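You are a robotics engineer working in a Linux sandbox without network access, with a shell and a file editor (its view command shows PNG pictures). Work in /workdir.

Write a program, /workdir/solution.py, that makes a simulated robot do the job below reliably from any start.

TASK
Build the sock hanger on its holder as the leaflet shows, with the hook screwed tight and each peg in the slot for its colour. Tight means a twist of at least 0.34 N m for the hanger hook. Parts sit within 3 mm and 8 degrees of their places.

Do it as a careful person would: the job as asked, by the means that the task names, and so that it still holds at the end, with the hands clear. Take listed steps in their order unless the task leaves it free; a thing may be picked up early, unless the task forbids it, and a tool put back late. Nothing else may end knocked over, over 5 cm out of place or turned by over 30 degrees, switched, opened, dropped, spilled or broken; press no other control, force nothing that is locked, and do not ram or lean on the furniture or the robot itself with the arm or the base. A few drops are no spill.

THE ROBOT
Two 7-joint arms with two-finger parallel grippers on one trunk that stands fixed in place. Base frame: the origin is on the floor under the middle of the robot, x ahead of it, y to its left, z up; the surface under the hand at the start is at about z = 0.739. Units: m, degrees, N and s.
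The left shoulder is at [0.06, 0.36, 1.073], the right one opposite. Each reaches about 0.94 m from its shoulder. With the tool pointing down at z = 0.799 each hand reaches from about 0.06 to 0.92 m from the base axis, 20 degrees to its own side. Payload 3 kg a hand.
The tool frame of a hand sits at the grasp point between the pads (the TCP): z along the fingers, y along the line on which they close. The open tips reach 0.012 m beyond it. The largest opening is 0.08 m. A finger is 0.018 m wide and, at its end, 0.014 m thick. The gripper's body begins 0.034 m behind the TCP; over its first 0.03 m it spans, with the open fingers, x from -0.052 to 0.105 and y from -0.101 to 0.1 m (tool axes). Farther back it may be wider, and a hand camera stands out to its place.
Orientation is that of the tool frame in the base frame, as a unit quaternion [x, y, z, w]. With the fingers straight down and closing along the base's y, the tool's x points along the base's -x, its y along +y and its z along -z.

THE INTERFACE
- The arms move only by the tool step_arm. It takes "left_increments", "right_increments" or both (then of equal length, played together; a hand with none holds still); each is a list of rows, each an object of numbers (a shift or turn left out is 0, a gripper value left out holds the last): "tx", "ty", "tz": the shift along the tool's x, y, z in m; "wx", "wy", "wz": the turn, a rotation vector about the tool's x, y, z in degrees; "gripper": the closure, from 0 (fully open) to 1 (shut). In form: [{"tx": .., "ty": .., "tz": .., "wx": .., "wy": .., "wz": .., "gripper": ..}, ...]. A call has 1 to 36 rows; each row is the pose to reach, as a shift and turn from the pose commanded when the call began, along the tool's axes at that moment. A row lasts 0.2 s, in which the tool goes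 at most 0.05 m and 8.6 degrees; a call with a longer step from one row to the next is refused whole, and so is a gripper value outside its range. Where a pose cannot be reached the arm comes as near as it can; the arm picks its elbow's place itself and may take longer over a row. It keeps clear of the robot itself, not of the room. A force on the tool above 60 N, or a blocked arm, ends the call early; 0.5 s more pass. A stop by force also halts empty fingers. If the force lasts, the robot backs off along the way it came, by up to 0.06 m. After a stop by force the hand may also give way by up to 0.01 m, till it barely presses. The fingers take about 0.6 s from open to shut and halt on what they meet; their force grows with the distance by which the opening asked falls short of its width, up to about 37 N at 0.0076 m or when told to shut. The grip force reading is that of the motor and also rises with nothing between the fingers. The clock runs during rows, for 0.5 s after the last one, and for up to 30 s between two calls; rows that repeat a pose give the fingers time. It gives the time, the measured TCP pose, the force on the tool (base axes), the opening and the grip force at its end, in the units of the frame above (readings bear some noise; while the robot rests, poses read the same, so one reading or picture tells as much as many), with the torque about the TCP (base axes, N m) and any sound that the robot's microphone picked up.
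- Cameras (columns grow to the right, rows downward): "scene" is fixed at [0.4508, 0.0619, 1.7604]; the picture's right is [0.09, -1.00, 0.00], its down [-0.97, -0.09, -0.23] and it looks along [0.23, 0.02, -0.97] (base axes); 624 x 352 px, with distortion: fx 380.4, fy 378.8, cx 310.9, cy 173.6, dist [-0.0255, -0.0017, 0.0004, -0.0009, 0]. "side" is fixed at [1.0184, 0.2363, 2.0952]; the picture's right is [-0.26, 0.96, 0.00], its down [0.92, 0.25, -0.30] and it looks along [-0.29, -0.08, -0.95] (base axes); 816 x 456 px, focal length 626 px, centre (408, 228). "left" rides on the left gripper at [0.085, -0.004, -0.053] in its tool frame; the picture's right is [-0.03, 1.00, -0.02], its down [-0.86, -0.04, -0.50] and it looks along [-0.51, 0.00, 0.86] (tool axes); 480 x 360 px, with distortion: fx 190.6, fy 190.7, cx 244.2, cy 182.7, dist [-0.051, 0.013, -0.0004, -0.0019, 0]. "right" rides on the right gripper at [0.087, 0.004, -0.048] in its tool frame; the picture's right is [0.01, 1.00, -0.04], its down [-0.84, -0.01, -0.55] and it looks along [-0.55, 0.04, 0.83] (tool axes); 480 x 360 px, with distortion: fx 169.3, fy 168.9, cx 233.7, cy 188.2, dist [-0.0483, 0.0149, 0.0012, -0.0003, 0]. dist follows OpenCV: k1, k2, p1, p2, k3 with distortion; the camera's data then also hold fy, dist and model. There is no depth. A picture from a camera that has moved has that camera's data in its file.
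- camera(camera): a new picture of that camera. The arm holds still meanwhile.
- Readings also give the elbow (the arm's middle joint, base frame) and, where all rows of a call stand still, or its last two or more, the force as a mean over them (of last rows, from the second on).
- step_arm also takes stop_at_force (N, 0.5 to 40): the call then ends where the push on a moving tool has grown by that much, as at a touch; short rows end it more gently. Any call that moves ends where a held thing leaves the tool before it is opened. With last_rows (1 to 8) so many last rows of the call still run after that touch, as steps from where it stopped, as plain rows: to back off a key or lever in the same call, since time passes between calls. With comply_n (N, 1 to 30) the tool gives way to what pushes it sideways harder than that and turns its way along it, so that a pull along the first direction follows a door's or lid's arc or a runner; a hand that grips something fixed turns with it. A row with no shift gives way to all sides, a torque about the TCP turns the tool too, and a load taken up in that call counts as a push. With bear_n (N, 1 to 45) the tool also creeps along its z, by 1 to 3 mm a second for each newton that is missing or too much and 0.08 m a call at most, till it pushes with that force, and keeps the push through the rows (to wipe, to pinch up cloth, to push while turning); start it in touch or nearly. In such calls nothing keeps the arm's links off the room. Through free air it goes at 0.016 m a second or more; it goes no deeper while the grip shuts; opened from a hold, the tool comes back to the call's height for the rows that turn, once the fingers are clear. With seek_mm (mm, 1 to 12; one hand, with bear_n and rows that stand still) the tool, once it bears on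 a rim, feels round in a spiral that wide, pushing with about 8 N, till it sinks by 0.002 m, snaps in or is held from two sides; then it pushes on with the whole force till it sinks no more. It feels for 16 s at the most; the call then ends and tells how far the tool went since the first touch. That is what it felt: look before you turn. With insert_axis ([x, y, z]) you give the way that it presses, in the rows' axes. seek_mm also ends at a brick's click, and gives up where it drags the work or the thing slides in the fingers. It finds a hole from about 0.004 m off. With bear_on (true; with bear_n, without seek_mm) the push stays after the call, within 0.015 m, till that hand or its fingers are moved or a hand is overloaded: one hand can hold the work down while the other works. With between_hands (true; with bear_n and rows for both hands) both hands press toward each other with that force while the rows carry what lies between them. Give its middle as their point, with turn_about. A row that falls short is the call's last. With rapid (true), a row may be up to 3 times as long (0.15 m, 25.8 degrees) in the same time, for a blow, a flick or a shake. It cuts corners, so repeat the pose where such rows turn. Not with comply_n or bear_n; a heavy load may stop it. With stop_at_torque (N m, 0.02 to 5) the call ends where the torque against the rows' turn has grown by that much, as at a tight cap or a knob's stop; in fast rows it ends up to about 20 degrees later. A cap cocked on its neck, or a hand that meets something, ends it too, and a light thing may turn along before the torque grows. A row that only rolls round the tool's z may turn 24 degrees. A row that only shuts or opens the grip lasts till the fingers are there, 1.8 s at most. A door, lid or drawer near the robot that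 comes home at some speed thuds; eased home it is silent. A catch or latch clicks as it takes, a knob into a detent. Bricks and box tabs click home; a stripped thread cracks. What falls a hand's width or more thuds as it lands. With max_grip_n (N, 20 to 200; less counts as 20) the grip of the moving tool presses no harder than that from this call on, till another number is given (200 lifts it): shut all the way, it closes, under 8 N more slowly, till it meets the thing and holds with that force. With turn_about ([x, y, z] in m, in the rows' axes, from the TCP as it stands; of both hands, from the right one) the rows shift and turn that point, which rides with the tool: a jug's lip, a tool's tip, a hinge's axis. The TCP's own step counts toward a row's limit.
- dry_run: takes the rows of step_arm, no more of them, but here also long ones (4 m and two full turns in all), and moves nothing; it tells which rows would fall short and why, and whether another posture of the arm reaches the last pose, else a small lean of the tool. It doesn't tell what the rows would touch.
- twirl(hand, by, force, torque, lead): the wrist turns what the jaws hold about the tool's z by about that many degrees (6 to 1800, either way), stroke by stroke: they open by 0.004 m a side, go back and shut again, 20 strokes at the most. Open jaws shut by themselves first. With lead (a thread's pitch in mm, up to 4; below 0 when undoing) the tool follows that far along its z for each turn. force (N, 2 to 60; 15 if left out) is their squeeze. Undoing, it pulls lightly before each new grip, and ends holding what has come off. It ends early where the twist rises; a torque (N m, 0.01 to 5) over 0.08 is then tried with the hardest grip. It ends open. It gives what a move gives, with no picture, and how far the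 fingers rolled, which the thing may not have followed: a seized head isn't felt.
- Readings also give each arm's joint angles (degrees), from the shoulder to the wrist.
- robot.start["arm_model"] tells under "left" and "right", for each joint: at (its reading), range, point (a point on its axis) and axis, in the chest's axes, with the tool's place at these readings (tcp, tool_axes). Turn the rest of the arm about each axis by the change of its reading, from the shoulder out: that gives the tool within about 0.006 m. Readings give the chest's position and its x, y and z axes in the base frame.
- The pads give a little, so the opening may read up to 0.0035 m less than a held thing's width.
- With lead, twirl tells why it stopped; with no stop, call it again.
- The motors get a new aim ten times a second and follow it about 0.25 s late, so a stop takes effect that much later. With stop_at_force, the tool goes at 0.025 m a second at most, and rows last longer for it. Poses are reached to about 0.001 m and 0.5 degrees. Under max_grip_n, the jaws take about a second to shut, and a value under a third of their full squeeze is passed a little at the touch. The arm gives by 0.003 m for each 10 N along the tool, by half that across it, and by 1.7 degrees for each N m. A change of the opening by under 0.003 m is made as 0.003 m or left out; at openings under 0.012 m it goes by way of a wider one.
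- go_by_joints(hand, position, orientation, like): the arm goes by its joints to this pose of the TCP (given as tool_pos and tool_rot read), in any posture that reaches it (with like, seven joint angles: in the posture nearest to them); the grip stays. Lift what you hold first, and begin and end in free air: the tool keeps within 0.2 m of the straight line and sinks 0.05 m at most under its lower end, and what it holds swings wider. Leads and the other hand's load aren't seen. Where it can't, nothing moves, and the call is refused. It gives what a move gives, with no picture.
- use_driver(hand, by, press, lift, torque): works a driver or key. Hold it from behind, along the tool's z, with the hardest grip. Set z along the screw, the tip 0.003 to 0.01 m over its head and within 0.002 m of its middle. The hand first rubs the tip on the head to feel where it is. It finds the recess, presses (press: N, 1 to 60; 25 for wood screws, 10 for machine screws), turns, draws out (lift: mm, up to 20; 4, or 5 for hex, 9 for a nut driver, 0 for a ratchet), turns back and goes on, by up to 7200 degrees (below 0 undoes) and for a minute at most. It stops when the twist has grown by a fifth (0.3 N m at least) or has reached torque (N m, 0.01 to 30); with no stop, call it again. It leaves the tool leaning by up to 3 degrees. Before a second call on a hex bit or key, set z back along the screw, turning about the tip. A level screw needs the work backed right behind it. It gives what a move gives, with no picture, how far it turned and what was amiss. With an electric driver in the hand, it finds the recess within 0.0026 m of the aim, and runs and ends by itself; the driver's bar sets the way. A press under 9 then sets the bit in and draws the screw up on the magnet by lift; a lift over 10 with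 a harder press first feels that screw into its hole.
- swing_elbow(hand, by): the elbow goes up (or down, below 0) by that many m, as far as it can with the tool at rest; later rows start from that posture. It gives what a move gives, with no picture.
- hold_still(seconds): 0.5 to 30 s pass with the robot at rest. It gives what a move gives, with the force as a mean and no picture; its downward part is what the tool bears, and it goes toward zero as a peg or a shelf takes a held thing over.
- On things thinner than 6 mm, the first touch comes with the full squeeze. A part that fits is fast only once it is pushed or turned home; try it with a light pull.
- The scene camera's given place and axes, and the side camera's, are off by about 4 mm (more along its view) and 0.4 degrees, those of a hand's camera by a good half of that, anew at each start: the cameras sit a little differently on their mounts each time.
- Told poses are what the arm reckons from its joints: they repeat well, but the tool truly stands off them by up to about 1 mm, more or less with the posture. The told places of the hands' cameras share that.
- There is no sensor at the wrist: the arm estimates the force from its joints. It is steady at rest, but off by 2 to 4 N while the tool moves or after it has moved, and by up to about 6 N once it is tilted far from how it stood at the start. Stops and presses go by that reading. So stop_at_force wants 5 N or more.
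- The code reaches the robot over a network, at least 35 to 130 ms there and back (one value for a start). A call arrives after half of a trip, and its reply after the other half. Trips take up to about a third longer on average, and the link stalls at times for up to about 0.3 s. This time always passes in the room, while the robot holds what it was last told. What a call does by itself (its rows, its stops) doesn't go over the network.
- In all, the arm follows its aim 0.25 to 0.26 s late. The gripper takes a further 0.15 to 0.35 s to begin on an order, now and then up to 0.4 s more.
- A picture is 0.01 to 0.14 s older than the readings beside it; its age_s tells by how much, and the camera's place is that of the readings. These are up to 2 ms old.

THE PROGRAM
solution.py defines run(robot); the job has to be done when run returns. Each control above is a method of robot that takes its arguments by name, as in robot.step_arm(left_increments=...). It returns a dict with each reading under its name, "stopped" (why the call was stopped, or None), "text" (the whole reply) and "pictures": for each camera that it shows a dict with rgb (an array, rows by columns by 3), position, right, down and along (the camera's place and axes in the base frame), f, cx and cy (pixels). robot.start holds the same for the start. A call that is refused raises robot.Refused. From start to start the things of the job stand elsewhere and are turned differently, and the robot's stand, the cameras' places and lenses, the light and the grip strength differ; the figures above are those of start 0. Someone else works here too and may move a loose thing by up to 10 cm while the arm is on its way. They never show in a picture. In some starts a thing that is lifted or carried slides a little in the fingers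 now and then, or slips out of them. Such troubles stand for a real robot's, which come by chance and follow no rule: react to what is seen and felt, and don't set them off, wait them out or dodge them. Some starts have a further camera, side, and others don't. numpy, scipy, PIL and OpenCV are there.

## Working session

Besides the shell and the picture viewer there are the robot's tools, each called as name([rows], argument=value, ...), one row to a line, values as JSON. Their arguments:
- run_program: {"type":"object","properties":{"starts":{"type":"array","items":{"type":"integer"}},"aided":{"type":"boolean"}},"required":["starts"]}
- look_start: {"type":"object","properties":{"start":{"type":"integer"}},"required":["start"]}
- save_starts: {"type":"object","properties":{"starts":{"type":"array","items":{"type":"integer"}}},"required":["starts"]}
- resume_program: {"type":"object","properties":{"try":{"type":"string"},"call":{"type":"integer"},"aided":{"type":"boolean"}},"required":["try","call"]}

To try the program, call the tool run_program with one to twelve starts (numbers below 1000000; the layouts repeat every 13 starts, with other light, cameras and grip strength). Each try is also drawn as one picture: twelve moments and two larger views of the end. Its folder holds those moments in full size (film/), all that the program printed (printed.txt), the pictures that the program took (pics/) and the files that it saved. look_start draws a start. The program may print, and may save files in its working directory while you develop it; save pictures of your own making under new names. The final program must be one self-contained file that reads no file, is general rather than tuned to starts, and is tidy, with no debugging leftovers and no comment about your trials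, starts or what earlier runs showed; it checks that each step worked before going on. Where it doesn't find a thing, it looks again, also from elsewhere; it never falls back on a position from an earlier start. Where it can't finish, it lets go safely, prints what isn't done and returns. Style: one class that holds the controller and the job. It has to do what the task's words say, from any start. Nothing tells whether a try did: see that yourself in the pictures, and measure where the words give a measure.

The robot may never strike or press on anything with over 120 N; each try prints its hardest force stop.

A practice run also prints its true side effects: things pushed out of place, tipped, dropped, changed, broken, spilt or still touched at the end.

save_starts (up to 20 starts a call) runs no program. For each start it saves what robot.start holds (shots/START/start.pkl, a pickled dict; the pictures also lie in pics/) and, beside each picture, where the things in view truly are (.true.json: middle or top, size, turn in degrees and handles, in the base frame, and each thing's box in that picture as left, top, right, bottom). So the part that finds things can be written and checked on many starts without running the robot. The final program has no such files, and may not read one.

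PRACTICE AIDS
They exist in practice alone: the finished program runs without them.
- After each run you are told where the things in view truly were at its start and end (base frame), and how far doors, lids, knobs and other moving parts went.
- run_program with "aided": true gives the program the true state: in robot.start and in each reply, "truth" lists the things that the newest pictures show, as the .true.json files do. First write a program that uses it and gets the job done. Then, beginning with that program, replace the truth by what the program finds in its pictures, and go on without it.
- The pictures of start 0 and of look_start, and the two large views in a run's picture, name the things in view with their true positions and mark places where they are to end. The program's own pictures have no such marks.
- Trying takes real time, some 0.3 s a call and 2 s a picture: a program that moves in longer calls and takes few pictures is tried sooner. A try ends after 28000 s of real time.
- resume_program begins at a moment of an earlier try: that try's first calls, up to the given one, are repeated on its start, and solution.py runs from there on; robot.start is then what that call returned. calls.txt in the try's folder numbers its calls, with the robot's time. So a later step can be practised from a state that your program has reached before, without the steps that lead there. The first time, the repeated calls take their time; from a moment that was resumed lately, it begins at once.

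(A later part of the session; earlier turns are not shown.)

```bash
cd /workdir && ls && wc src/*.py && cat src/p6*.py
```

```text
dev
final_031.py
pics
runs
shots
solution.py
src
src_v015
src_v020
src_v023
src_v024
src_v025
src_v028
src_v030
start0
tmp
   149    729   5528 src/p1_geom.py
   244   1699  12503 src/p2_shapes.py
   190   1234   9884 src/p3_vision.py
   454   3184  24785 src/p4_find.py
   329   2348  17585 src/p5_plan.py
   808   5163  44216 src/p6_job.py
  2174  14357 114501 total
# ------------------------------------------------------------------------------ the job

class HangerBuilder:
    """Drives the arms and builds the hanger."""

    def __init__(self, robot):
        self.robot = robot
        self.reading = robot.start
        self.mounts = {hand: np.eye(4) for hand in HANDS}
        self.balances = {hand: np.ones(3) for hand in HANDS}
        self.table, self.scale = TABLE_HEIGHT, 1.0
        self.holder = self.leaflet = self.ground = None
        self.parts, self.seats, self.failed_moves = [], [], []
        self.load, self.dead_ends = None, 0
        self.aims = {hand: self.tool(hand) for hand in HANDS}

    # Moving

    def tool(self, hand):
        pose = shift(self.reading[hand + "_tool_pos"])
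        pose[:3, :3] = Rotation.from_quat(self.reading[hand + "_tool_rot"]).as_matrix()
        return pose

    def opening(self, hand):
        return self.reading[hand + "_grip_width"]

    def play(self, hand, poses, opening=None, **options):
        """Runs the tool through the poses; tells whether nothing stopped it.

        The commanded pose is kept track of; only plain moves, which bear on nothing, correct it by the reading.
        """
        for first in range(0, len(poses), 20):
            some = poses[first:first + 20]
            rows = rows_for(self.aims[hand], some)
            if opening is not None:
                rows = [{**row, "gripper": float(np.clip(1 - opening / FULL_OPENING, 0, 1))} for row in rows]
            self.reading = self.robot.step_arm(**{hand + "_increments": rows}, **options)
            if self.load and self.load.hand == hand:
                self.load.part.pose = self.tool(hand) @ self.load.in_tool
            followed = "stop_at_force" in options or "bear_n" not in options and self.arrived(hand, some[-1])
            if self.reading["stopped"] or not followed:
                self.aims[hand] = self.tool(hand)
                return False
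            self.aims[hand] = blend(some[-1], self.tool(hand), 0 if options else 0.3)
        return True

    def go(self, hand, target, step=0.04, **options):
        return self.play(hand, route(hand, self.aims[hand], target, step), **options)

    def grip(self, hand, opening):
        return self.play(hand, [self.aims[hand]], opening)

    def hover(self, hand, pose, height):
        """A pose at least that far over another, where the hand may open wide."""
        heights = self.surroundings()[-1]
        return shift(max(height, lift_needed(hand, pose[None], FULL_OPENING, heights)[0] + 5 * MM) * Z) @ pose

    def height_over(self, hand, target):
        return self.tool(hand)[2, 3] - target[2, 3]

    def push(self, hand):
        return self.reading[hand + "_ft_force"][2]

    def press(self, hand, target, force=0.0):
        """Lowers the tool until it touches, then pushes if a force is given; tells whether it reached the target."""
        free = self.height_over(hand, target) < 4 * MM or self.go(hand, shift(4 * MM * Z) @ target, 5 * MM, stop_at_force=7)
        for _ in range(3):
            if free and self.height_over(hand, target) > MM:
                deeper = shift(-(self.height_over(hand, target) + 6 * MM) * Z) @ self.aims[hand]
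                free = self.go(hand, deeper, 2 * MM, stop_at_force=7)
        self.bear_down(hand, target, force)
        return self.height_over(hand, target) < 2.5 * MM

    def bear_down(self, hand, target, force):
        """Builds a push up in short strokes, and keeps it straight although the loaded arm gives outward.

        At the target, a held part only gets somewhat more than it took on the way. Tells whether it met a firm stop.
        """
        inward, needed = unit((posture(hand, target).shoulder - target[:3, 3]) * (1, 1, 0)), 0
        for _ in range(16):
            height, push = self.height_over(hand, target), self.push(hand)
            needed = push if height > 2 * MM or self.load is None else needed
            stroke = min(5 * MM, GIVE_PER_NEWTON * (min(force, needed + 17) - push), height + 3 * MM)
            aim = shift(((self.aims[hand] - target)[2, 3] - stroke) * Z + GIVE_PER_NEWTON / 3 * (push + 3) * inward) @ target
            if stroke < 1.5 * MM or not self.go(hand, aim, 3 * MM, stop_at_force=25):
                break
        self.relax(hand)
        return push > needed + 8

    def relax(self, hand):
        """Takes the push off a tool that bears on something, and leaves it where it is."""
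        if self.push(hand) > 5:
            self.go(hand, shift(-MM * Z) @ self.tool(hand))

    def feel_in(self, hand, width=4):
        """Feels round for the hole on whose rim the load bears."""
        down = -self.aims[hand][2, :3]
        self.play(hand, [self.aims[hand]] * 3, bear_n=10, seek_mm=width, insert_axis=down.tolist())
        self.aims[hand] = shift(-GIVE_PER_NEWTON * self.push(hand) * Z) @ self.tool(hand)
        self.relax(hand)

    def work_in(self, hand, target, force=0.0):
        """Presses the tool down to the target, feeling for the way where it catches; tells whether it got there."""
        if self.press(hand, target, force):
            return True
        if self.load and not self.holding():
            return False
        self.feel_in(hand)
        return self.press(hand, shift((self.tool(hand) - target)[:3, 3] * (1, 1, 0)) @ target, max(force, 15))

    def others(self, *parts):
        return [other for other in self.parts if all(other is not part for part in parts)]

    def surroundings(self, *but):
        return relief(self.others(*but), self.table, self.scale)

    def path_to(self, hand, target):
        """Poses that lead to the target over everything that is in the way."""
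        start, load = self.aims[hand], self.load if self.load and self.load.hand == hand else None
        heights = self.surroundings(load and load.part)[-1]
        line = np.array([start] + route(hand, start, target, 0.015))
        lifts = np.max([lift_needed(hand, line, opening, heights) for opening in (0.01, 0.045, FULL_OPENING)], 0)
        if load:
            points = apply(load.in_tool, self.scale * part_points(load.part.kind))
            lifts = np.maximum(lifts, depth_in(heights, placed(line, points)).max(1))
        level = (line[:, 2, 3] + lifts).max() + 0.025 if len(line) > 3 else 0
        corners = [start] + [shift(max(level - pose[2, 3], 0) * Z) @ pose for pose in (start, target)] + [target]
        legs = [route(hand, a, b) + [b] for a, b in zip(corners, corners[1:]) if not np.allclose(a, b)]
        return sum(legs, [])[:-1] or [target]

    def arrived(self, hand, target):
        distance, angle = gap(self.tool(hand), target)
        return distance < 5 * MM and angle < 3

    def is_parked(self, hand):
        return np.linalg.norm(self.tool(hand)[:3, 3] - PARKED * (1, SIDES[hand], 1)) < 0.03

    def park(self, hand):
        if not self.is_parked(hand):
            self.play(hand, self.path_to(hand, pointing_down(PARKED * (1, SIDES[hand], 1))))

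    def straighten(self, hand):
        """Gives an arm its plain posture again if its elbow has wandered far to the side."""
        if abs(self.reading[hand + "_joint angles"][2]) > 55:
            self.park(hand)
            pose = dict(position=list(self.reading[hand + "_tool_pos"]), orientation=list(self.reading[hand + "_tool_rot"]))
            with suppress(self.robot.Refused):
                self.reading = self.robot.go_by_joints(hand=hand, like=PARKED_JOINTS, **pose)
                self.aims[hand] = self.tool(hand)

    def travel(self, hand, target, opening=None):
        """Takes a hand to a pose in free air, with the other hand out of the way; an empty one feels its way down."""
        self.park(HANDS[hand == "left"])
        if self.load is None:
            self.straighten(hand)
        descent = 0 if self.load else max(self.table + CLEAR_HEIGHT - target[2, 3], 0)
        over = shift(descent * Z) @ target
        if not self.play(hand, self.path_to(hand, over), opening) and not self.reading["stopped"]:
            self.play(hand, self.path_to(hand, over), opening)
        if descent and self.arrived(hand, over):
            self.go(hand, target, 5 * MM, stop_at_force=12)
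        return self.arrived(hand, target)

    # Looking

    def look(self, hand):
        picture = self.robot.camera(camera=hand)["pictures"][hand]
        return make_view(picture, hand, self.tool(hand), self.opening(hand), self.mounts[hand], self.balances[hand])

    def look_at(self, point, distance, yaw=0.0, pitch=0.0, hands=HANDS):
        """A picture of a point from about that distance, with the tool turned about so."""
        options = np.array(list(product(range(-40, 41, 20), (-10, 0, 10, 20, 30), (20, 30, 40), (1, 1.25, 1.6, 2, 2.6))))
        tools = np.array([pointing_down(point, yaw + more, lean)
                          @ shift(-CAMERA_IN_TOOL - times * distance * turn(Y, -angle)[:3, 2])
                          for more, lean, angle, times in options])
        prices = np.abs(options - (0, pitch, 30, 1)) @ (1 / 20, 1 / 10, 1 / 20, 6)
        maps = self.surroundings()
        costs = np.array([prices + pose_costs(hand, shift(-0.02 * Z) @ tools, FULL_OPENING, maps)
                          + 2 * self.is_parked(hand) for hand in hands])
        number, best = np.unravel_index(costs.argmin(), costs.shape)
        if np.isfinite(costs.min()):
            self.travel(hands[number], tools[best], FULL_OPENING)
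        return self.look(hands[number])

    def overview(self, attempt):
        """Pictures of the whole table, from somewhat other places at each attempt."""
        views = []
        for hand, x, y in OVERVIEW:
            place = (x, y, 1.05) + 0.05 * np.sin(2 * attempt) * (X + Y)
            self.travel(hand, pointing_down(place, 0, -10), FULL_OPENING)
            views.append(self.look(hand))
        return views

    def survey(self):
        """Finds the holder, calibrates the hand cameras on it and finds all other things."""
        views = []
        for attempt in range(3):
            views += self.overview(attempt)
            for hand in HANDS:
                self.balances[hand][:] = white_balance([view.rgb for view in views if view.hand == hand])
            if self.holder is None:
                views += self.calibrate(views)
            if self.holder is not None:
                self.parts = [self.holder] + find_racks(views, self.table, self.scale)
                self.leaflet = find_leaflet(views, self.table, self.scale, self.parts)
                pegs = [part for part in self.parts if part.kind == "peg"]
                tops = [colour_at(views, apply(peg.pose, MM * SIZE.head_height * Z)) for peg in pegs]
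                if self.leaflet is not None and sum(top is not None for top in tops) == 12:
                    break
        else:
            raise RuntimeError("the holder, the racks or the leaflet can't be found")
        for peg, colour in zip(pegs, share_out_colours(tops)):
            peg.colour = colour
        self.parts.append(self.leaflet)
        missing = []
        for kinds, colour in ((["hub", "hook"], "teal"), (["arm"] * 4, "white")):
            for part in find_loose(kinds, colour, views, self.table, self.scale, self.parts):
                self.parts.append(part)
                kinds.remove(part.kind)
            missing += [new_part(kind, self.holder.pose, colour) for kind in kinds]
        self.ground = table_top(self.parts, self.holder.pose[:3, 3], self.scale)
        for part in missing:
            self.search(part)

    def calibrate(self, views):
        """Measures the holder, the kit's scale and the cameras' mounts from close by."""
        found = fit_holder(holder_guesses(views), views)
        if found.share < 0.45:
            return []
        pose = found.holder.pose
        leaflet = find_leaflet(views, pose[2, 3], found.scale, [found.holder])
        self.parts = [part for part in (found.holder, leaflet) if part is not None]
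        close = [self.look_at(apply(pose, 0.04 * Z), distance, SIDES[hand] * yaw, pitch, [hand]) for hand in HANDS
                 for distance, yaw, pitch in ((0.21, 45, 0), (0.21, 0, 20), (0.19, -45, 0), (0.21, -120, 0))]
        found = fit_holder([shift(lift * MM * Z) @ pose for lift in (-7, 0, 7)], views + close)
        if found.share > 0.55:
            self.holder, self.scale, self.table = found.holder, found.scale, found.holder.pose[2, 3]
            for hand in HANDS:
                self.mounts[hand][:] = found.mounts[hand]
        return close

    def read_leaflet(self):
        for yaw in (0, 25, -25):
            order = read_plan(self.look_at(apply(self.leaflet.pose, PLAN_VIEW), 0.2, yaw, 15), self.leaflet)
            if order is not None:
                return order
        raise RuntimeError("the leaflet's colours can't be read")

    def lay_out(self, colours):
        """The seats of all parts, grouped in the leaflet's steps."""
        s, size = SIZE, self.scale * MM

        def seat(kind, colour, name, on, place, depth, yaw=0):
            return new_place(turn(Z, yaw) @ shift(size * place), on, size * depth, kind=kind, colour=colour, name=name)

        holder = new_place(self.holder.pose, part=self.holder)
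        hub = seat("hub", "teal", "hub", holder, (s.socket_top - s.hub_bottom) * Z, s.hub_bottom)
        arm_place = (s.hub_hole_at - s.tenon_at) * X + s.arm_seat * Z
        arms = [seat("arm", "white", f"arm {n + 1}", hub, arm_place, s.hub_top - s.arm_seat, 90 * n) for n in range(4)]
        hook_height = s.arm_seat + s.arm_top
        hook = seat("hook", "teal", "hook", hub, hook_height * Z, s.stud_top - hook_height)
        pegs = [[seat("peg", colour, f"{colour} peg of {arm.name}", arm,
                      (s.slot_first + slot * s.slot_pitch) * X + s.arm_top * Z, s.peg_length) for arm in arms]
                for slot, colour in enumerate(colours)]
        return [[hub], arms, [hook], *pegs]

    def with_pegs(self, part):
        """A part together with the pegs that hang in it."""
        return [part] + [peg for peg in self.parts if peg.carrier is part]

    def refit(self, body, views, freedom, guesses=None, pivot=None):
        """Fits parts anew from guessed poses of the first one; tells whether the pictures show them."""
        trials = [[new_part(part.kind, guess @ inverse(body[0].pose) @ part.pose) for part in body]
                  for guess in guesses or [body[0].pose]]
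        results = [fit(trial, views, self.scale, freedom, (6, 4, 3, 2, 2), self.others(*body),
                       None if pivot is None else shift(apply(trial[0].pose, pivot))) for trial in trials]
< truncated lines 302-547 >
...n_tool)
            distance, angle = gap(before, target)
            if distance < 4 * MM and angle < 3:
                break
            nearly_in = shift((3 * MM + place.depth / 6) * Z) @ target
            if np.isinf(pose_costs(hand, nearly_in[None], move.opening, self.surroundings(part))[0]):
                return None
        self.play(hand, route(hand, self.aims[hand], above @ target, 5 * MM) + [above @ target])
        return target if self.holding() else None

    def insert_peg(self, move, target):
        """Lowers a peg into a slot, trying a little to each side while it lands on the rim.

        Once in, it stays: drawing it out of the push fit would lift the hanger.
        """
        hand, slot = move.hand, pose_of(move.place)
        for aside in PROBES:
            tried = shift(slot[:3, :2] @ aside) @ target
            entry, rim = (shift((height - move.way[2, 3]) * Z) @ tried for height in (PUSH_FIT_LENGTH, move.place.depth))
            if aside.any():
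                self.play(hand, [shift(6 * MM * Z) @ pose for pose in (self.aims[hand], self.aims[hand], rim, rim)])
            self.go(hand, entry, 5 * MM, stop_at_force=7)
            if self.height_over(hand, rim) < -4 * MM:
                if self.holding():
                    short, in_arm = shift(min(move.way[2, 3], 4 * MM) * Z), move.place.on.part.kind == "arm"
                    firm = self.bear_down(hand, short @ tried, PUSH_FIT_FORCE if in_arm else 15)
                    move.place.wants_push = in_arm and not (firm and self.height_over(hand, tried) < 4 * MM)
                return True
            if not self.holding():
                break
        return False

    def insert(self, move, target):
        """Lowers the load into its place, feeling for the way where it catches; tells whether it went in."""
        hand, place = move.hand, move.place
        if place.on is None:
            self.press(hand, target)
            return self.holding()
        if move.part.kind == "peg":
            return self.insert_peg(move, target)
        if move.part.kind == "hook":
            target = shift((place.depth - MM) * Z) @ target
        return self.work_in(hand, target) and self.holding()

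    def deliver(self, move):
        """Puts the load in its place, aiming anew each time that it misses; tells whether it is in."""
        for _ in range(3):
            target = self.aim(move)
            if target is None:
                return False
            if self.insert(move, target):
                return True
            self.go(move.hand, shift((move.place.depth + 8 * MM) * Z) @ self.aims[move.hand], 0.012)
        return False

    def put_aside(self, move):
        """Changes a move so that it puts the load down to be taken anew, and does so; tells whether it is down."""
        maps = self.surroundings(move.part)
        stops = self.stations(move.part, maps)
        tools = np.reshape([pose_of(place) @ way @ inverse(self.load.in_tool) for place, way in stops], (-1, 4, 4))
        costs = pose_costs(move.hand, shift(3 * MM * Z) @ tools, move.opening, maps)
        while self.holding() and np.isfinite(costs).any():
            best = costs.argmin()
            move.place, move.way = stops[best]
            if self.deliver(move):
                return True
            costs[np.linalg.norm((tools - tools[best])[:, :3, 3], axis=1) < 0.04] = np.inf
        return False

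    def let_go(self, move):
        self.load = None
        if self.opening(move.hand) < move.opening - 2 * MM:
            self.grip(move.hand, max(move.opening, self.opening(move.hand) + 8 * MM))
        self.go(move.hand, self.hover(move.hand, self.aims[move.hand], 0.045), 0.015)

    def twist(self, hand):
        return self.reading[hand + "_wrist_torque"][2]

    def tighten(self, hand, tools, idle_twist):
        """Turns the held hook through poses a degree apart, a few at a time; tells whether the twist rose to tight."""
        while tools and self.holding():
            twists = []
            while not twists or len(twists) < 3 and np.mean(twists) > TIGHT_TWIST:
                self.go(hand, tools[0], stop_at_torque=2 * TIGHT_TWIST)
                twists.append(self.twist(hand) - idle_twist)
            if np.mean(twists) > TIGHT_TWIST:
                return True
            tools = tools[1 if twists[0] > TIGHT_TWIST / 3 else 4:]
        return False

    def screw(self, move):
        """Runs the hook down the stud in half turns, letting go of its ring to go back; tells whether it is tight."""
        hand, hook, seat, idle_twists = move.hand, move.part, pose_of(move.place), [self.twist(move.hand)]
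        pose = shift([*seat[:2, 3], hook.pose[2, 3]]) @ turn(Z, heading(hook.pose[:3, 0]))
        grip, caught = inverse(pose) @ self.aims[hand], False
        for stroke in range(22):
            by = max(SIDES[hand] * posture(hand, pose @ grip).roll + 100, 10)
            turns = [pose @ turn(Z, -angle) @ shift(-self.scale * THREAD_LEAD * angle / 360 * Z) for angle in range(int(by))]
            tools = [shift(-MM * Z) @ turned @ grip for turned in turns]
            if caught or (turns[-1] - seat)[2, 3] < 2 * MM:
                if self.tighten(hand, tools, np.median(idle_twists)):
                    return True
                caught = False
            else:
                caught = not self.play(hand, tools[::8], stop_at_torque=0.5)
                idle_twists += [] if caught else [self.twist(hand)]
            pose = shift(turns[-1][:3, 3]) @ turn(Z, heading(hook.pose[:3, 0]))
            grip = max((move.grip, move.grip @ turn(Z, 180)), key=lambda g: SIDES[hand] * posture(hand, pose @ g).roll)
            load, self.load, hook.pose = self.load, None, pose
            self.grip(hand, 0.06)
            self.go(hand, pose @ grip)
            if stroke % 3 == 1 and self.refit([hook], [self.look(hand)], (0.3, 0.3, 3, 0, 0, 5)):
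                pose = shift([*pose[:2, 3], hook.pose[2, 3]]) @ turn(Z, heading(pose[:3, 0]))
            if not self.go(hand, pose @ grip):
                break
            self.grip(hand, 0.0)
            self.load, load.in_tool = load, inverse(grip)
            if not self.holding():
                break
        return False

    def height_in_place(self, part, place, view):
        """How far over its place a picture shows the part, or None if it isn't there."""
        self.follow(place.on, [view])
        wanted = pose_of(place)
        if part.kind == "hook":
            wanted = shift(wanted[:3, 3]) @ turn(Z, heading(part.pose[:3, 0]))
        guesses = [shift(z * MM * Z) @ wanted for z in range(0, 30 if part.kind == "peg" else 1, 4)]
        freedom = {"arm": (2, 2, 2, 0.3, 0.3, 3), "peg": (0.2, 0.2, 2, 0, 0, 0)}.get(part.kind, (0.2, 0.2, 2, 0, 0, 3))
        if not (self.refit([part], [view], freedom, guesses) and self.shows_colour(part, [view]) and is_upright(part)):
            return None
        return part.pose[2, 3] - wanted[2, 3]

    def push_home(self, peg, place):
        """Presses on the middle of a peg's head with the tips of the shut fingers."""
        top = apply(pose_of(place), self.scale * MM * SIZE.head_height * Z)
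        tools = np.array([pointing_down(top, yaw, pitch) @ shift(-TIP_EDGE * (np.sign(pitch), 1, 1))
                          for yaw, pitch in product(range(0, 360, 10), (0, -15, 15))])
        maps = self.surroundings(peg)
        costs = np.array([pose_costs(hand, tools, 0.0, maps) + self.is_parked(hand) for hand in HANDS])
        number, best = np.unravel_index(costs.argmin(), costs.shape)
        hand, target, place.wants_push = HANDS[number], tools[best], False
        if np.isfinite(costs.min()) and self.travel(hand, self.hover(hand, target, 0.045), 0.0):
            self.work_in(hand, target, PUSH_FIT_FORCE)
            self.go(hand, self.hover(hand, target, 0.045), 0.015)

    def sits(self, part, place, view):
        """Tells whether the part is in its place, looking again if in doubt; a peg that may stand proud is pushed home."""
        for yaw in (0, 60, -60, None):
            height = self.height_in_place(part, place, view)
            if height is not None and abs(height) < (1.8 if part.kind == "peg" else 2.5) * MM and not place.wants_push:
                part.pose = levelled(shift(-height * Z) @ part.pose)
                return True
            if yaw is None:
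                return False
            if place.on.part.kind == "arm" and (height is not None or yaw and self.follow(place.on, [view])):
                self.push_home(part, place)
            view = self.look_at(pose_of(place)[:3, 3], 0.16, yaw)

    def carry_out(self, move):
        """Takes a part to its place, and sees that it is there or else where it went; tells whether all went to plan."""
        hand, part = move.hand, move.part
        picked = self.pick(move)
        if not picked:
            self.failed_moves += [move] if picked is False else []
            return False
        done = part.kind == "hook" and move.place.on is not None and gap(part.pose, pose_of(move.place))[0] < 0.016
        if not done:
            self.lift_out(move)
            done = self.deliver(move)
        if not done and self.grip(hand, 0.0) and self.holding():
            self.failed_moves.append(move)
            done = self.put_aside(move)
        place = move.place
        if done and part.kind == "hook" and place.on is not None:
            done = self.screw(move)
        self.let_go(move)
        if done and place.on is None and not move.rough:
            part.pose = pose_of(place)
        elif done and place.on is not None and self.sits(part, place, self.look(hand)):
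            place.part = part
            part.carrier = place.on.part if part.kind == "peg" else None
        else:
            self.search(part)
            return False
        return True

    def inspect(self):
        """Sees that the hub and the arms are still in their seats, and looks for those that aren't."""
        hub, doubtful = self.seats[0], [seat for seat in self.seats[:5] if seat.part is not None]
        for yaw in (0, 50, -50) if doubtful else ():
            view = self.look_at(apply(self.holder.pose, 0.08 * Z), 0.22, yaw, -10)
            self.follow(hub.on, [view])
            shown = [seat for seat in doubtful if self.follow(seat, [view])]
            doubtful = [seat for seat in doubtful if not any(seat is other or seat is hub for other in shown)]
            if not doubtful:
                return
        if self.seats[5].part is not None:
            raise RuntimeError("the hanger has come off its holder")
        lost = [seat.part for seat in doubtful]
        self.parts = self.others(*lost)
        for seat, part in zip(doubtful, lost):
            seat.part = None
            self.search(part)

    def square_up(self):
        """Lines the hub and the arms up with the holder; they all have some play. Tells whether they are square."""
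        hub, *arms = self.seats[:5]
        extras = np.zeros(len(arms))
        for attempt in range(13):
            turns = np.array([heading((inverse(pose_of(hub) @ arm.local) @ arm.part.pose)[:3, 0]) for arm in arms])
            hub_turn = heading((inverse(pose_of(hub)) @ hub.part.pose)[:3, 0])
            error = max(np.abs(turns).max(), np.abs(turns - hub_turn).max() / 2.7)
            if attempt == 12 or error < 0.8 + 0.03 * attempt:
                return error < 1.5
            worst = np.abs(turns - hub_turn / 3).argmax()
            side = np.sign(hub_turn / 3 - turns[worst])
            self.swing(arms[worst], side * SOCKET_PLAY + extras[worst])
            extras[worst] += 0.7 * side
            self.inspect()

    def swing(self, seat, beyond):
        """Leads an arm by a peg beyond its line and back onto it; clamped, it turns in the hub only at the hub's stop."""
        centre, grips, moves = pose_of(seat.on), firm_grips("peg", self.scale), []
        motions = [centre @ turn(Z, angle) @ seat.local @ inverse(seat.part.pose) for angle in (beyond, 0)]
        for peg in self.with_pegs(seat.part)[1:]:
            costs = holding_costs([peg.pose] + [motion @ peg.pose for motion in motions], grips, self.surroundings(peg)).max(0)
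            costs += [[self.is_parked(hand) - 200 * gap(peg.pose, centre)[0]] for hand in HANDS]
            moves.append(cheapest_move(peg, grips, [(seat, np.eye(4))], costs[None]))
        move = min(moves, key=lambda move: move.cost)
        if np.isinf(move.cost):
            return
        hand, target = move.hand, shift(2 * MM * Z) @ move.part.pose @ move.grip
        if self.travel(hand, self.hover(hand, target, 0.05), move.opening):
            if self.reach_for(hand, target, move.opening):
                self.grip(hand, 0.0)
                for motion in motions:
                    self.go(hand, motion @ target, 2 * MM, stop_at_force=20)
            self.let_go(move)

    # The job

    def advance(self, step):
        """Makes one move toward filling the seats of a step of the leaflet."""
        kind, colour, empty = step[0].kind, step[0].colour, [seat for seat in step if seat.part is None]
        move = self.next_move(empty)
        if move is None:
            loose = self.loose_parts(kind, colour)
            doubtful = loose[0] if len(loose) >= len(empty) else new_part(kind, self.holder.pose, colour)
            self.dead_ends += 1
            if self.dead_ends > MOST_DEAD_ENDS or not self.search(doubtful):
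                raise RuntimeError(f"no {colour} {kind} can be brought to its seat")
        elif not self.carry_out(move) or all(seat.part is not None for seat in step):
            self.inspect()

    def build(self):
        self.survey()
        steps = self.lay_out(self.read_leaflet())
        self.seats = sum(steps, [])
        for _ in range(MOST_MOVES):
            open_steps = [step for step in steps if any(seat.part is None for seat in step)]
            if not open_steps:
                break
            self.advance(open_steps[0])
        else:
            raise RuntimeError("too many moves went wrong")
        if not self.square_up():
            raise RuntimeError("the arms don't line up with the holder")

    def work(self):
        """Builds the hanger as far as that can be done, and ends with the hands empty and clear."""
        try:
            self.build()
        except (RuntimeError, self.robot.Refused) as trouble:
            empty = ", ".join(seat.name for seat in self.seats if seat.part is None) if self.seats else "all"
            print(f"The hanger isn't finished: {trouble}. Parts not in place: {empty or 'none'}.")
            if self.load is not None:
                move = self.load.move
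                if gap(move.part.pose, pose_of(move.place))[0] > move.place.depth + 3 * MM:
                    self.put_aside(move)
                self.let_go(move)
        for hand in HANDS:
            self.park(hand)


def run(robot):
    HangerBuilder(robot).work()
```

```bash
cd /workdir && sed -n 300,550p src/p6_job.py
```

```text
        return score > 0.2 * area

    def confirm(self, part, views):
        """Tells whether a loose part still is about where it was, and measures it anew."""
        if part.carrier is not None:
            shown = self.refit(self.with_pegs(part.carrier), views, (3, 3, 0, 0, 0, 2))
        else:
            lean = 0 if is_upright(part) else 1
            guesses = look_alikes(part) if abs(part.pose[2, 2]) > 0.7 else None
            shown = self.refit([part], views, (4, 4, lean / 5, lean, lean, 4), guesses)
        in_shade = part.kind == "arm" and abs(part.pose[2, 0]) > 0.9
        return shown and (in_shade or self.shows_colour(part, views))

    def search(self, part):
        """Looks for a part that isn't where it was thought to be: first around there, then all over the table."""
        near, tried = np.r_[part.pose[:2, 3], self.table], []
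        self.parts, part.carrier = self.others(part), None
        views = [self.look_at(near, 0.3, yaw) for yaw in (-70, 70)]
        for attempt in range(3):
            views += self.overview(attempt - 1) if attempt else []
            ground = cv2.dilate(self.ground, np.ones((61 + 70 * attempt,) * 2))
            lying = find_loose([part.kind], part.colour, views, self.table, self.scale, self.parts)
            places = [middle_of(found, self.scale) for found in lying]
            places += colour_spots(part.colour, views, near, ground, self.scale, self.parts)
            for place in [place for place in places if all(np.linalg.norm(place - other) > 0.04 for other in tried)][:3]:
                close = [self.look_at(place, 0.16, yaw) for yaw in (-110, 0, 110)]
                part.pose = find_tumbled(part, close, place, self.table, self.scale, self.parts)
                if part.pose is not None:
                    self.take_note(part, close[-1])
                    return True
                views += close
                tried += [place] if attempt else []
        return False

    def take_note(self, part, view):
        """Adds a part that was found again; a peg may have dropped into a slot, and its own slot is as good as any."""
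        self.parts = [other for other in self.parts if other.kind != "peg" or gap(other.pose, part.pose)[0] > 8 * MM]
        empty = [seat for seat in self.seats if seat.kind == "peg" and seat.part is None]
        for slot in self.rack_slots() + empty if part.kind == "peg" and part.pose[2, 2] > 0.95 else ():
            *aside, height = (inverse(pose_of(slot)) @ part.pose)[:3, 3]
            if np.linalg.norm(aside) < 8 * MM and -5 * MM < height < 50 * MM:
                part.pose, part.carrier = shift(max(height, 0) * Z) @ pose_of(slot), slot.on.part
                self.parts.append(part)
                if slot.colour == part.colour and self.sits(part, slot, view):
                    slot.part = part
                elif slot.colour is not None and height < 15 * MM:
                    raise RuntimeError(f"a {part.colour} peg is stuck halfway in a slot")
                return
        self.parts.append(part)

    # Planning

    def loose_parts(self, kind, colour=None):
        return [part for part in self.others(*(seat.part for seat in self.seats))
                if part.kind == kind and colour in (None, part.colour)]

    def rack_slots(self):
        """The empty slots of the racks."""
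        slots = [new_place(local, new_place(rack.pose, part=rack), self.scale * MM * SIZE.peg_length, colour=None)
                 for rack in self.parts if rack.kind == "rack" for local in rack_places(np.eye(4), self.scale)]
        return [slot for slot in slots if all(gap(pose_of(slot), other.pose)[0] > 0.015 for other in self.parts)]

    def stations(self, part, maps):
        """Places where a part can be put down to be taken anew, each with a way round for it."""
        places = []
        if part.kind != "peg" or part.pose[2, 2] < 0.9:
            spots = map(new_place, free_spots(part, maps, self.ground, self.holder.pose[:3, 3], self.scale))
            places += [(spot, way) for spot in spots for way in ways_down(part, spot.local, self.scale)]
        if part.kind == "peg":
            places += product(self.rack_slots(), ways_in("peg"))
        return places

    def way_out(self, part, others):
        """The shift that gets a part out from under the others, or None."""
        if part.carrier is not None:
            return 0 * Z
        roofs, walls = (relief([other for other in others if other.kind not in kinds], self.table, self.scale)[0]
                        for kinds in (["holder"], ["hub", "arm", "hook"]))
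        return way_free(part, self.scale, roofs, walls, self.holder.pose[:3, 3])

    def taking_costs(self, part, grips, others=None):
        """Costs by hand and grip of taking a part from among the others."""
        others = others or self.others(part)
        way = self.way_out(part, others)
        if way is None:
            return np.full((len(HANDS), len(grips.poses)), np.inf)
        poses = [shift(share * way) @ part.pose for share in np.linspace(0, 1, 5 if way.any() else 1)]
        costs = holding_costs(poses, grips, relief(others, self.table, self.scale)).max(0) + REGRIP_COST * way.any()
        for failed in self.failed_moves:
            if failed.part is part:
                costs[HANDS.index(failed.hand)] += [3 * (gap(grip, failed.grip)[1] < 8) for grip in grips.poses]
        return costs

    def plan(self, part, seats, aside=False):
        """For each seat, the part's next move on its cheapest way there.

        With aside, that move ends on a spot that will stay clear of the hanger.
        """
        grips, maps = firm_grips(part.kind, self.scale), self.surroundings(part)
        start = self.taking_costs(part, grips)
        ends = [[(seat, way) for way in ways_in(part.kind)] for seat in seats]
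        goals = [ending_costs(ways, grips, maps) + fitting_costs(part.kind, ways, grips) for ways in ends]
        moves = [cheapest_move(part, grips, ways, start + costs + (np.inf if aside else 0)) for ways, costs in zip(ends, goals)]
        if max(move.cost for move in moves) < 2 * REGRIP_COST:
            return moves
        if aside:
            maps = relief(self.others(part) + [stand_in(seat) for seat in self.seats[:5]], self.table, self.scale)
        stops = self.stations(part, maps)
        stop_costs = ending_costs(stops, grips, maps)
        onward = np.array([onward_costs(costs, stops, stop_costs) for costs in goals])[..., None, None]
        moves = [cheapest_move(part, grips, stops, start + stop_costs + rest, move) for move, rest in zip(moves, onward)]
        if min(move.cost for move in moves) < ROUGH_COST or part.carrier is not None:
            return moves
        grips = rough_grips(part, self.scale, self.surroundings(part)[0])
        best = np.argsort(self.taking_costs(part, grips).min(0))[:60]
        grips = grip_set(*(values[best] for values in vars(grips).values()))
        totals = self.taking_costs(part, grips) + ending_costs(stops, grips, maps) + ROUGH_COST / 2
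        totals[[place.on is not None or tilt_between(place.local @ way, part.pose) > 3 for place, way in stops]] = np.inf
        return [cheapest_move(part, grips, stops, totals + rest.clip(0, ROUGH_COST), move) for move, rest in zip(moves, onward)]

    def hemmed_in_by(self, seat):
        """The loose parts that will be hard to take once a seat is filled."""
        def is_hemmed_in(part):
            grips = firm_grips(part.kind, self.scale)
            before, after = (self.taking_costs(part, grips, self.others(part) + more).min() for more in ([], [stand_in(seat)]))
            return after >= before + 5

        return [part for part in self.loose_parts("arm") + self.loose_parts("hook")
                if seat.kind in ("hub", "arm") and gap(part.pose, pose_of(seat))[0] < 0.28 and is_hemmed_in(part)]

    def make_room(self, stuck):
        """The move that takes a part off again because the hanger hems a loose one in, or None."""
        filled = [seat for seat in self.seats if seat.part is not None]
        on_top = [seat for seat in filled if not any(other.on is seat or other.kind == "hook" for other in filled)]
        for part in stuck if on_top else ():
            without = [part] + [seat.part for seat in filled]
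            grips = rough_grips(part, self.scale, self.surroundings(*without)[0])
            if np.isfinite(self.taking_costs(part, grips, self.others(*without))).any():
                seat = min(on_top, key=lambda seat: gap(seat.part.pose, part.pose)[0])
                seat.part.carrier = seat.on.part
                move = self.plan(seat.part, [seat], aside=True)[0]
                if np.isfinite(move.cost):
                    seat.part = None
                    return move
                seat.part.carrier = None
        return None

    def next_move(self, seats):
        """The move to make for a step's empty seats, with the loose parts shared out among them, or None."""
        wanted = self.loose_parts(seats[0].kind, seats[0].colour)
        in_the_way = [self.hemmed_in_by(seat) for seat in seats]
        options = [self.plan(part, seats) for part in wanted]
        costs = np.reshape([[min(move.cost, 1000) for move in row] for row in options], (-1, len(seats)))
        if move := self.make_room([part for part, row in zip(wanted, costs) if row.min() == 1000]):
            return move
        allowed = [(i, j) for i, j in np.argwhere(costs < 1000) if all(part is wanted[i] for part in in_the_way[j])]
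        shared_out = [pair for pair in zip(*linear_sum_assignment(costs)) if pair in allowed and costs[pair] < ROUGH_COST / 2]
        if allowed:
            i, j = max(shared_out, key=costs.item) if shared_out else min(allowed, key=costs.item)
            return options[i][j]
        moves = [move for part in self.parts if any(part is other for other in sum(in_the_way, [])) for move in
                 self.plan(part, [seat for seat in self.seats if seat.kind == part.kind and seat.part is None], aside=True)]
        moves = [move for move in moves if np.isfinite(move.cost)] or [options[i][j] for i, j in np.argwhere(costs < 1000)]
        return min(moves, key=lambda move: move.cost, default=None)

    # Handling parts

    def holding(self):
        return self.opening(self.load.hand) > 2.5 * MM

    def reach_for(self, hand, target, opening):
        """Brings the open fingers down round a part; tells whether nothing was in their way."""
        self.grip(hand, opening)
        if self.go(hand, shift(0.04 * Z) @ target, 0.02):
            self.go(hand, target, 5 * MM, stop_at_force=9)
        return gap(self.tool(hand), target)[0] < 3 * MM

    def pick(self, move):
        """Takes the part; gives None if it has to be planned for anew, else whether it is held."""
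        hand, part = move.hand, move.part
        above = self.hover(hand, part.pose @ move.grip, 0.06)
        if self.travel(hand, above, FULL_OPENING) and not self.confirm(part, [self.look(hand)]):
            if not self.confirm(part, [self.look_at(middle_of(part, self.scale), 0.2, yaw) for yaw in (-45, 45)]):
                self.search(part)
                return None
            self.travel(hand, above, FULL_OPENING)
        if not self.arrived(hand, above):
            return False
        target, way = part.pose @ move.grip, self.way_out(part, self.others(part))
        cost = pose_costs(hand, target[None], move.opening, self.surroundings(part))[0]
        if way is None or np.isinf(cost) or gap(above, target)[1] > 20:
            return None
        if self.reach_for(hand, target, move.opening):
            self.grip(hand, 0.0)
            self.load = Record(move=move, part=part, hand=hand, in_tool=inverse(move.grip), way_out=way)
            if self.holding() and (move.rough or abs(self.opening(hand) - move.width) < 3.5 * MM):
                return True
        self.let_go(move)
        return False

    def lift_out(self, move):
        hand, part = move.hand, move.part
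        if self.load.way_out.any():
            self.go(hand, shift(DRAG_HEIGHT * Z) @ self.aims[hand], 5 * MM, stop_at_force=6)
            self.go(hand, shift(self.load.way_out) @ self.aims[hand], 5 * MM, stop_at_force=10)
        self.go(hand, shift((0.025 if part.carrier is None else 0.085) * Z) @ self.aims[hand], 0.012)
        part.carrier = None

    def aim(self, move):
        """Brings the load over its place by a picture that shows both; gives the tool's end pose, or None."""
        hand, part, place = move.hand, move.part, move.place
        above = shift((0.03 if place.on is None else place.depth + 8 * MM) * Z)
        target = pose_of(place) @ move.way @ inverse(self.load.in_tool)
        for _ in range(3):
            if not (self.holding() and self.travel(hand, above @ target) and self.holding()):
                return None
            if place.on is None:
                return target
            view = self.look(hand)
            if part.kind != "peg":
                self.load.in_tool = measure_held(part, view, self.scale, self.others(part))
            self.follow(place.on, [view])
            before, target = target, pose_of(place) @ move.way @ inverse(self.load.in_tool)
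            distance, angle = gap(before, target)
            if distance < 4 * MM and angle < 3:
                break
            nearly_in = shift((3 * MM + place.depth / 6) * Z) @ target
            if np.isinf(pose_costs(hand, nearly_in[None], move.opening, self.surroundings(part))[0]):
                return None
        self.play(hand, route(hand, self.aims[hand], above @ target, 5 * MM) + [above @ target])
        return target if self.holding() else None

    def insert_peg(self, move, target):
        """Lowers a peg into a slot, trying a little to each side while it lands on the rim.

        Once in, it stays: drawing it out of the push fit would lift the hanger.
        """
        hand, slot = move.hand, pose_of(move.place)
        for aside in PROBES:
            tried = shift(slot[:3, :2] @ aside) @ target
            entry, rim = (shift((height - move.way[2, 3]) * Z) @ tried for height in (PUSH_FIT_LENGTH, move.place.depth))
            if aside.any():
                self.play(hand, [shift(6 * MM * Z) @ pose for pose in (self.aims[hand], self.aims[hand], rim, rim)])
            self.go(hand, entry, 5 * MM, stop_at_force=7)
            if self.height_over(hand, rim) < -4 * MM:
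                if self.holding():
                    short, in_arm = shift(min(move.way[2, 3], 4 * MM) * Z), move.place.on.part.kind == "arm"
                    firm = self.bear_down(hand, short @ tried, PUSH_FIT_FORCE if in_arm else 15)
                    move.place.wants_push = in_arm and not (firm and self.height_over(hand, tried) < 4 * MM)
                return True
            if not self.holding():
```

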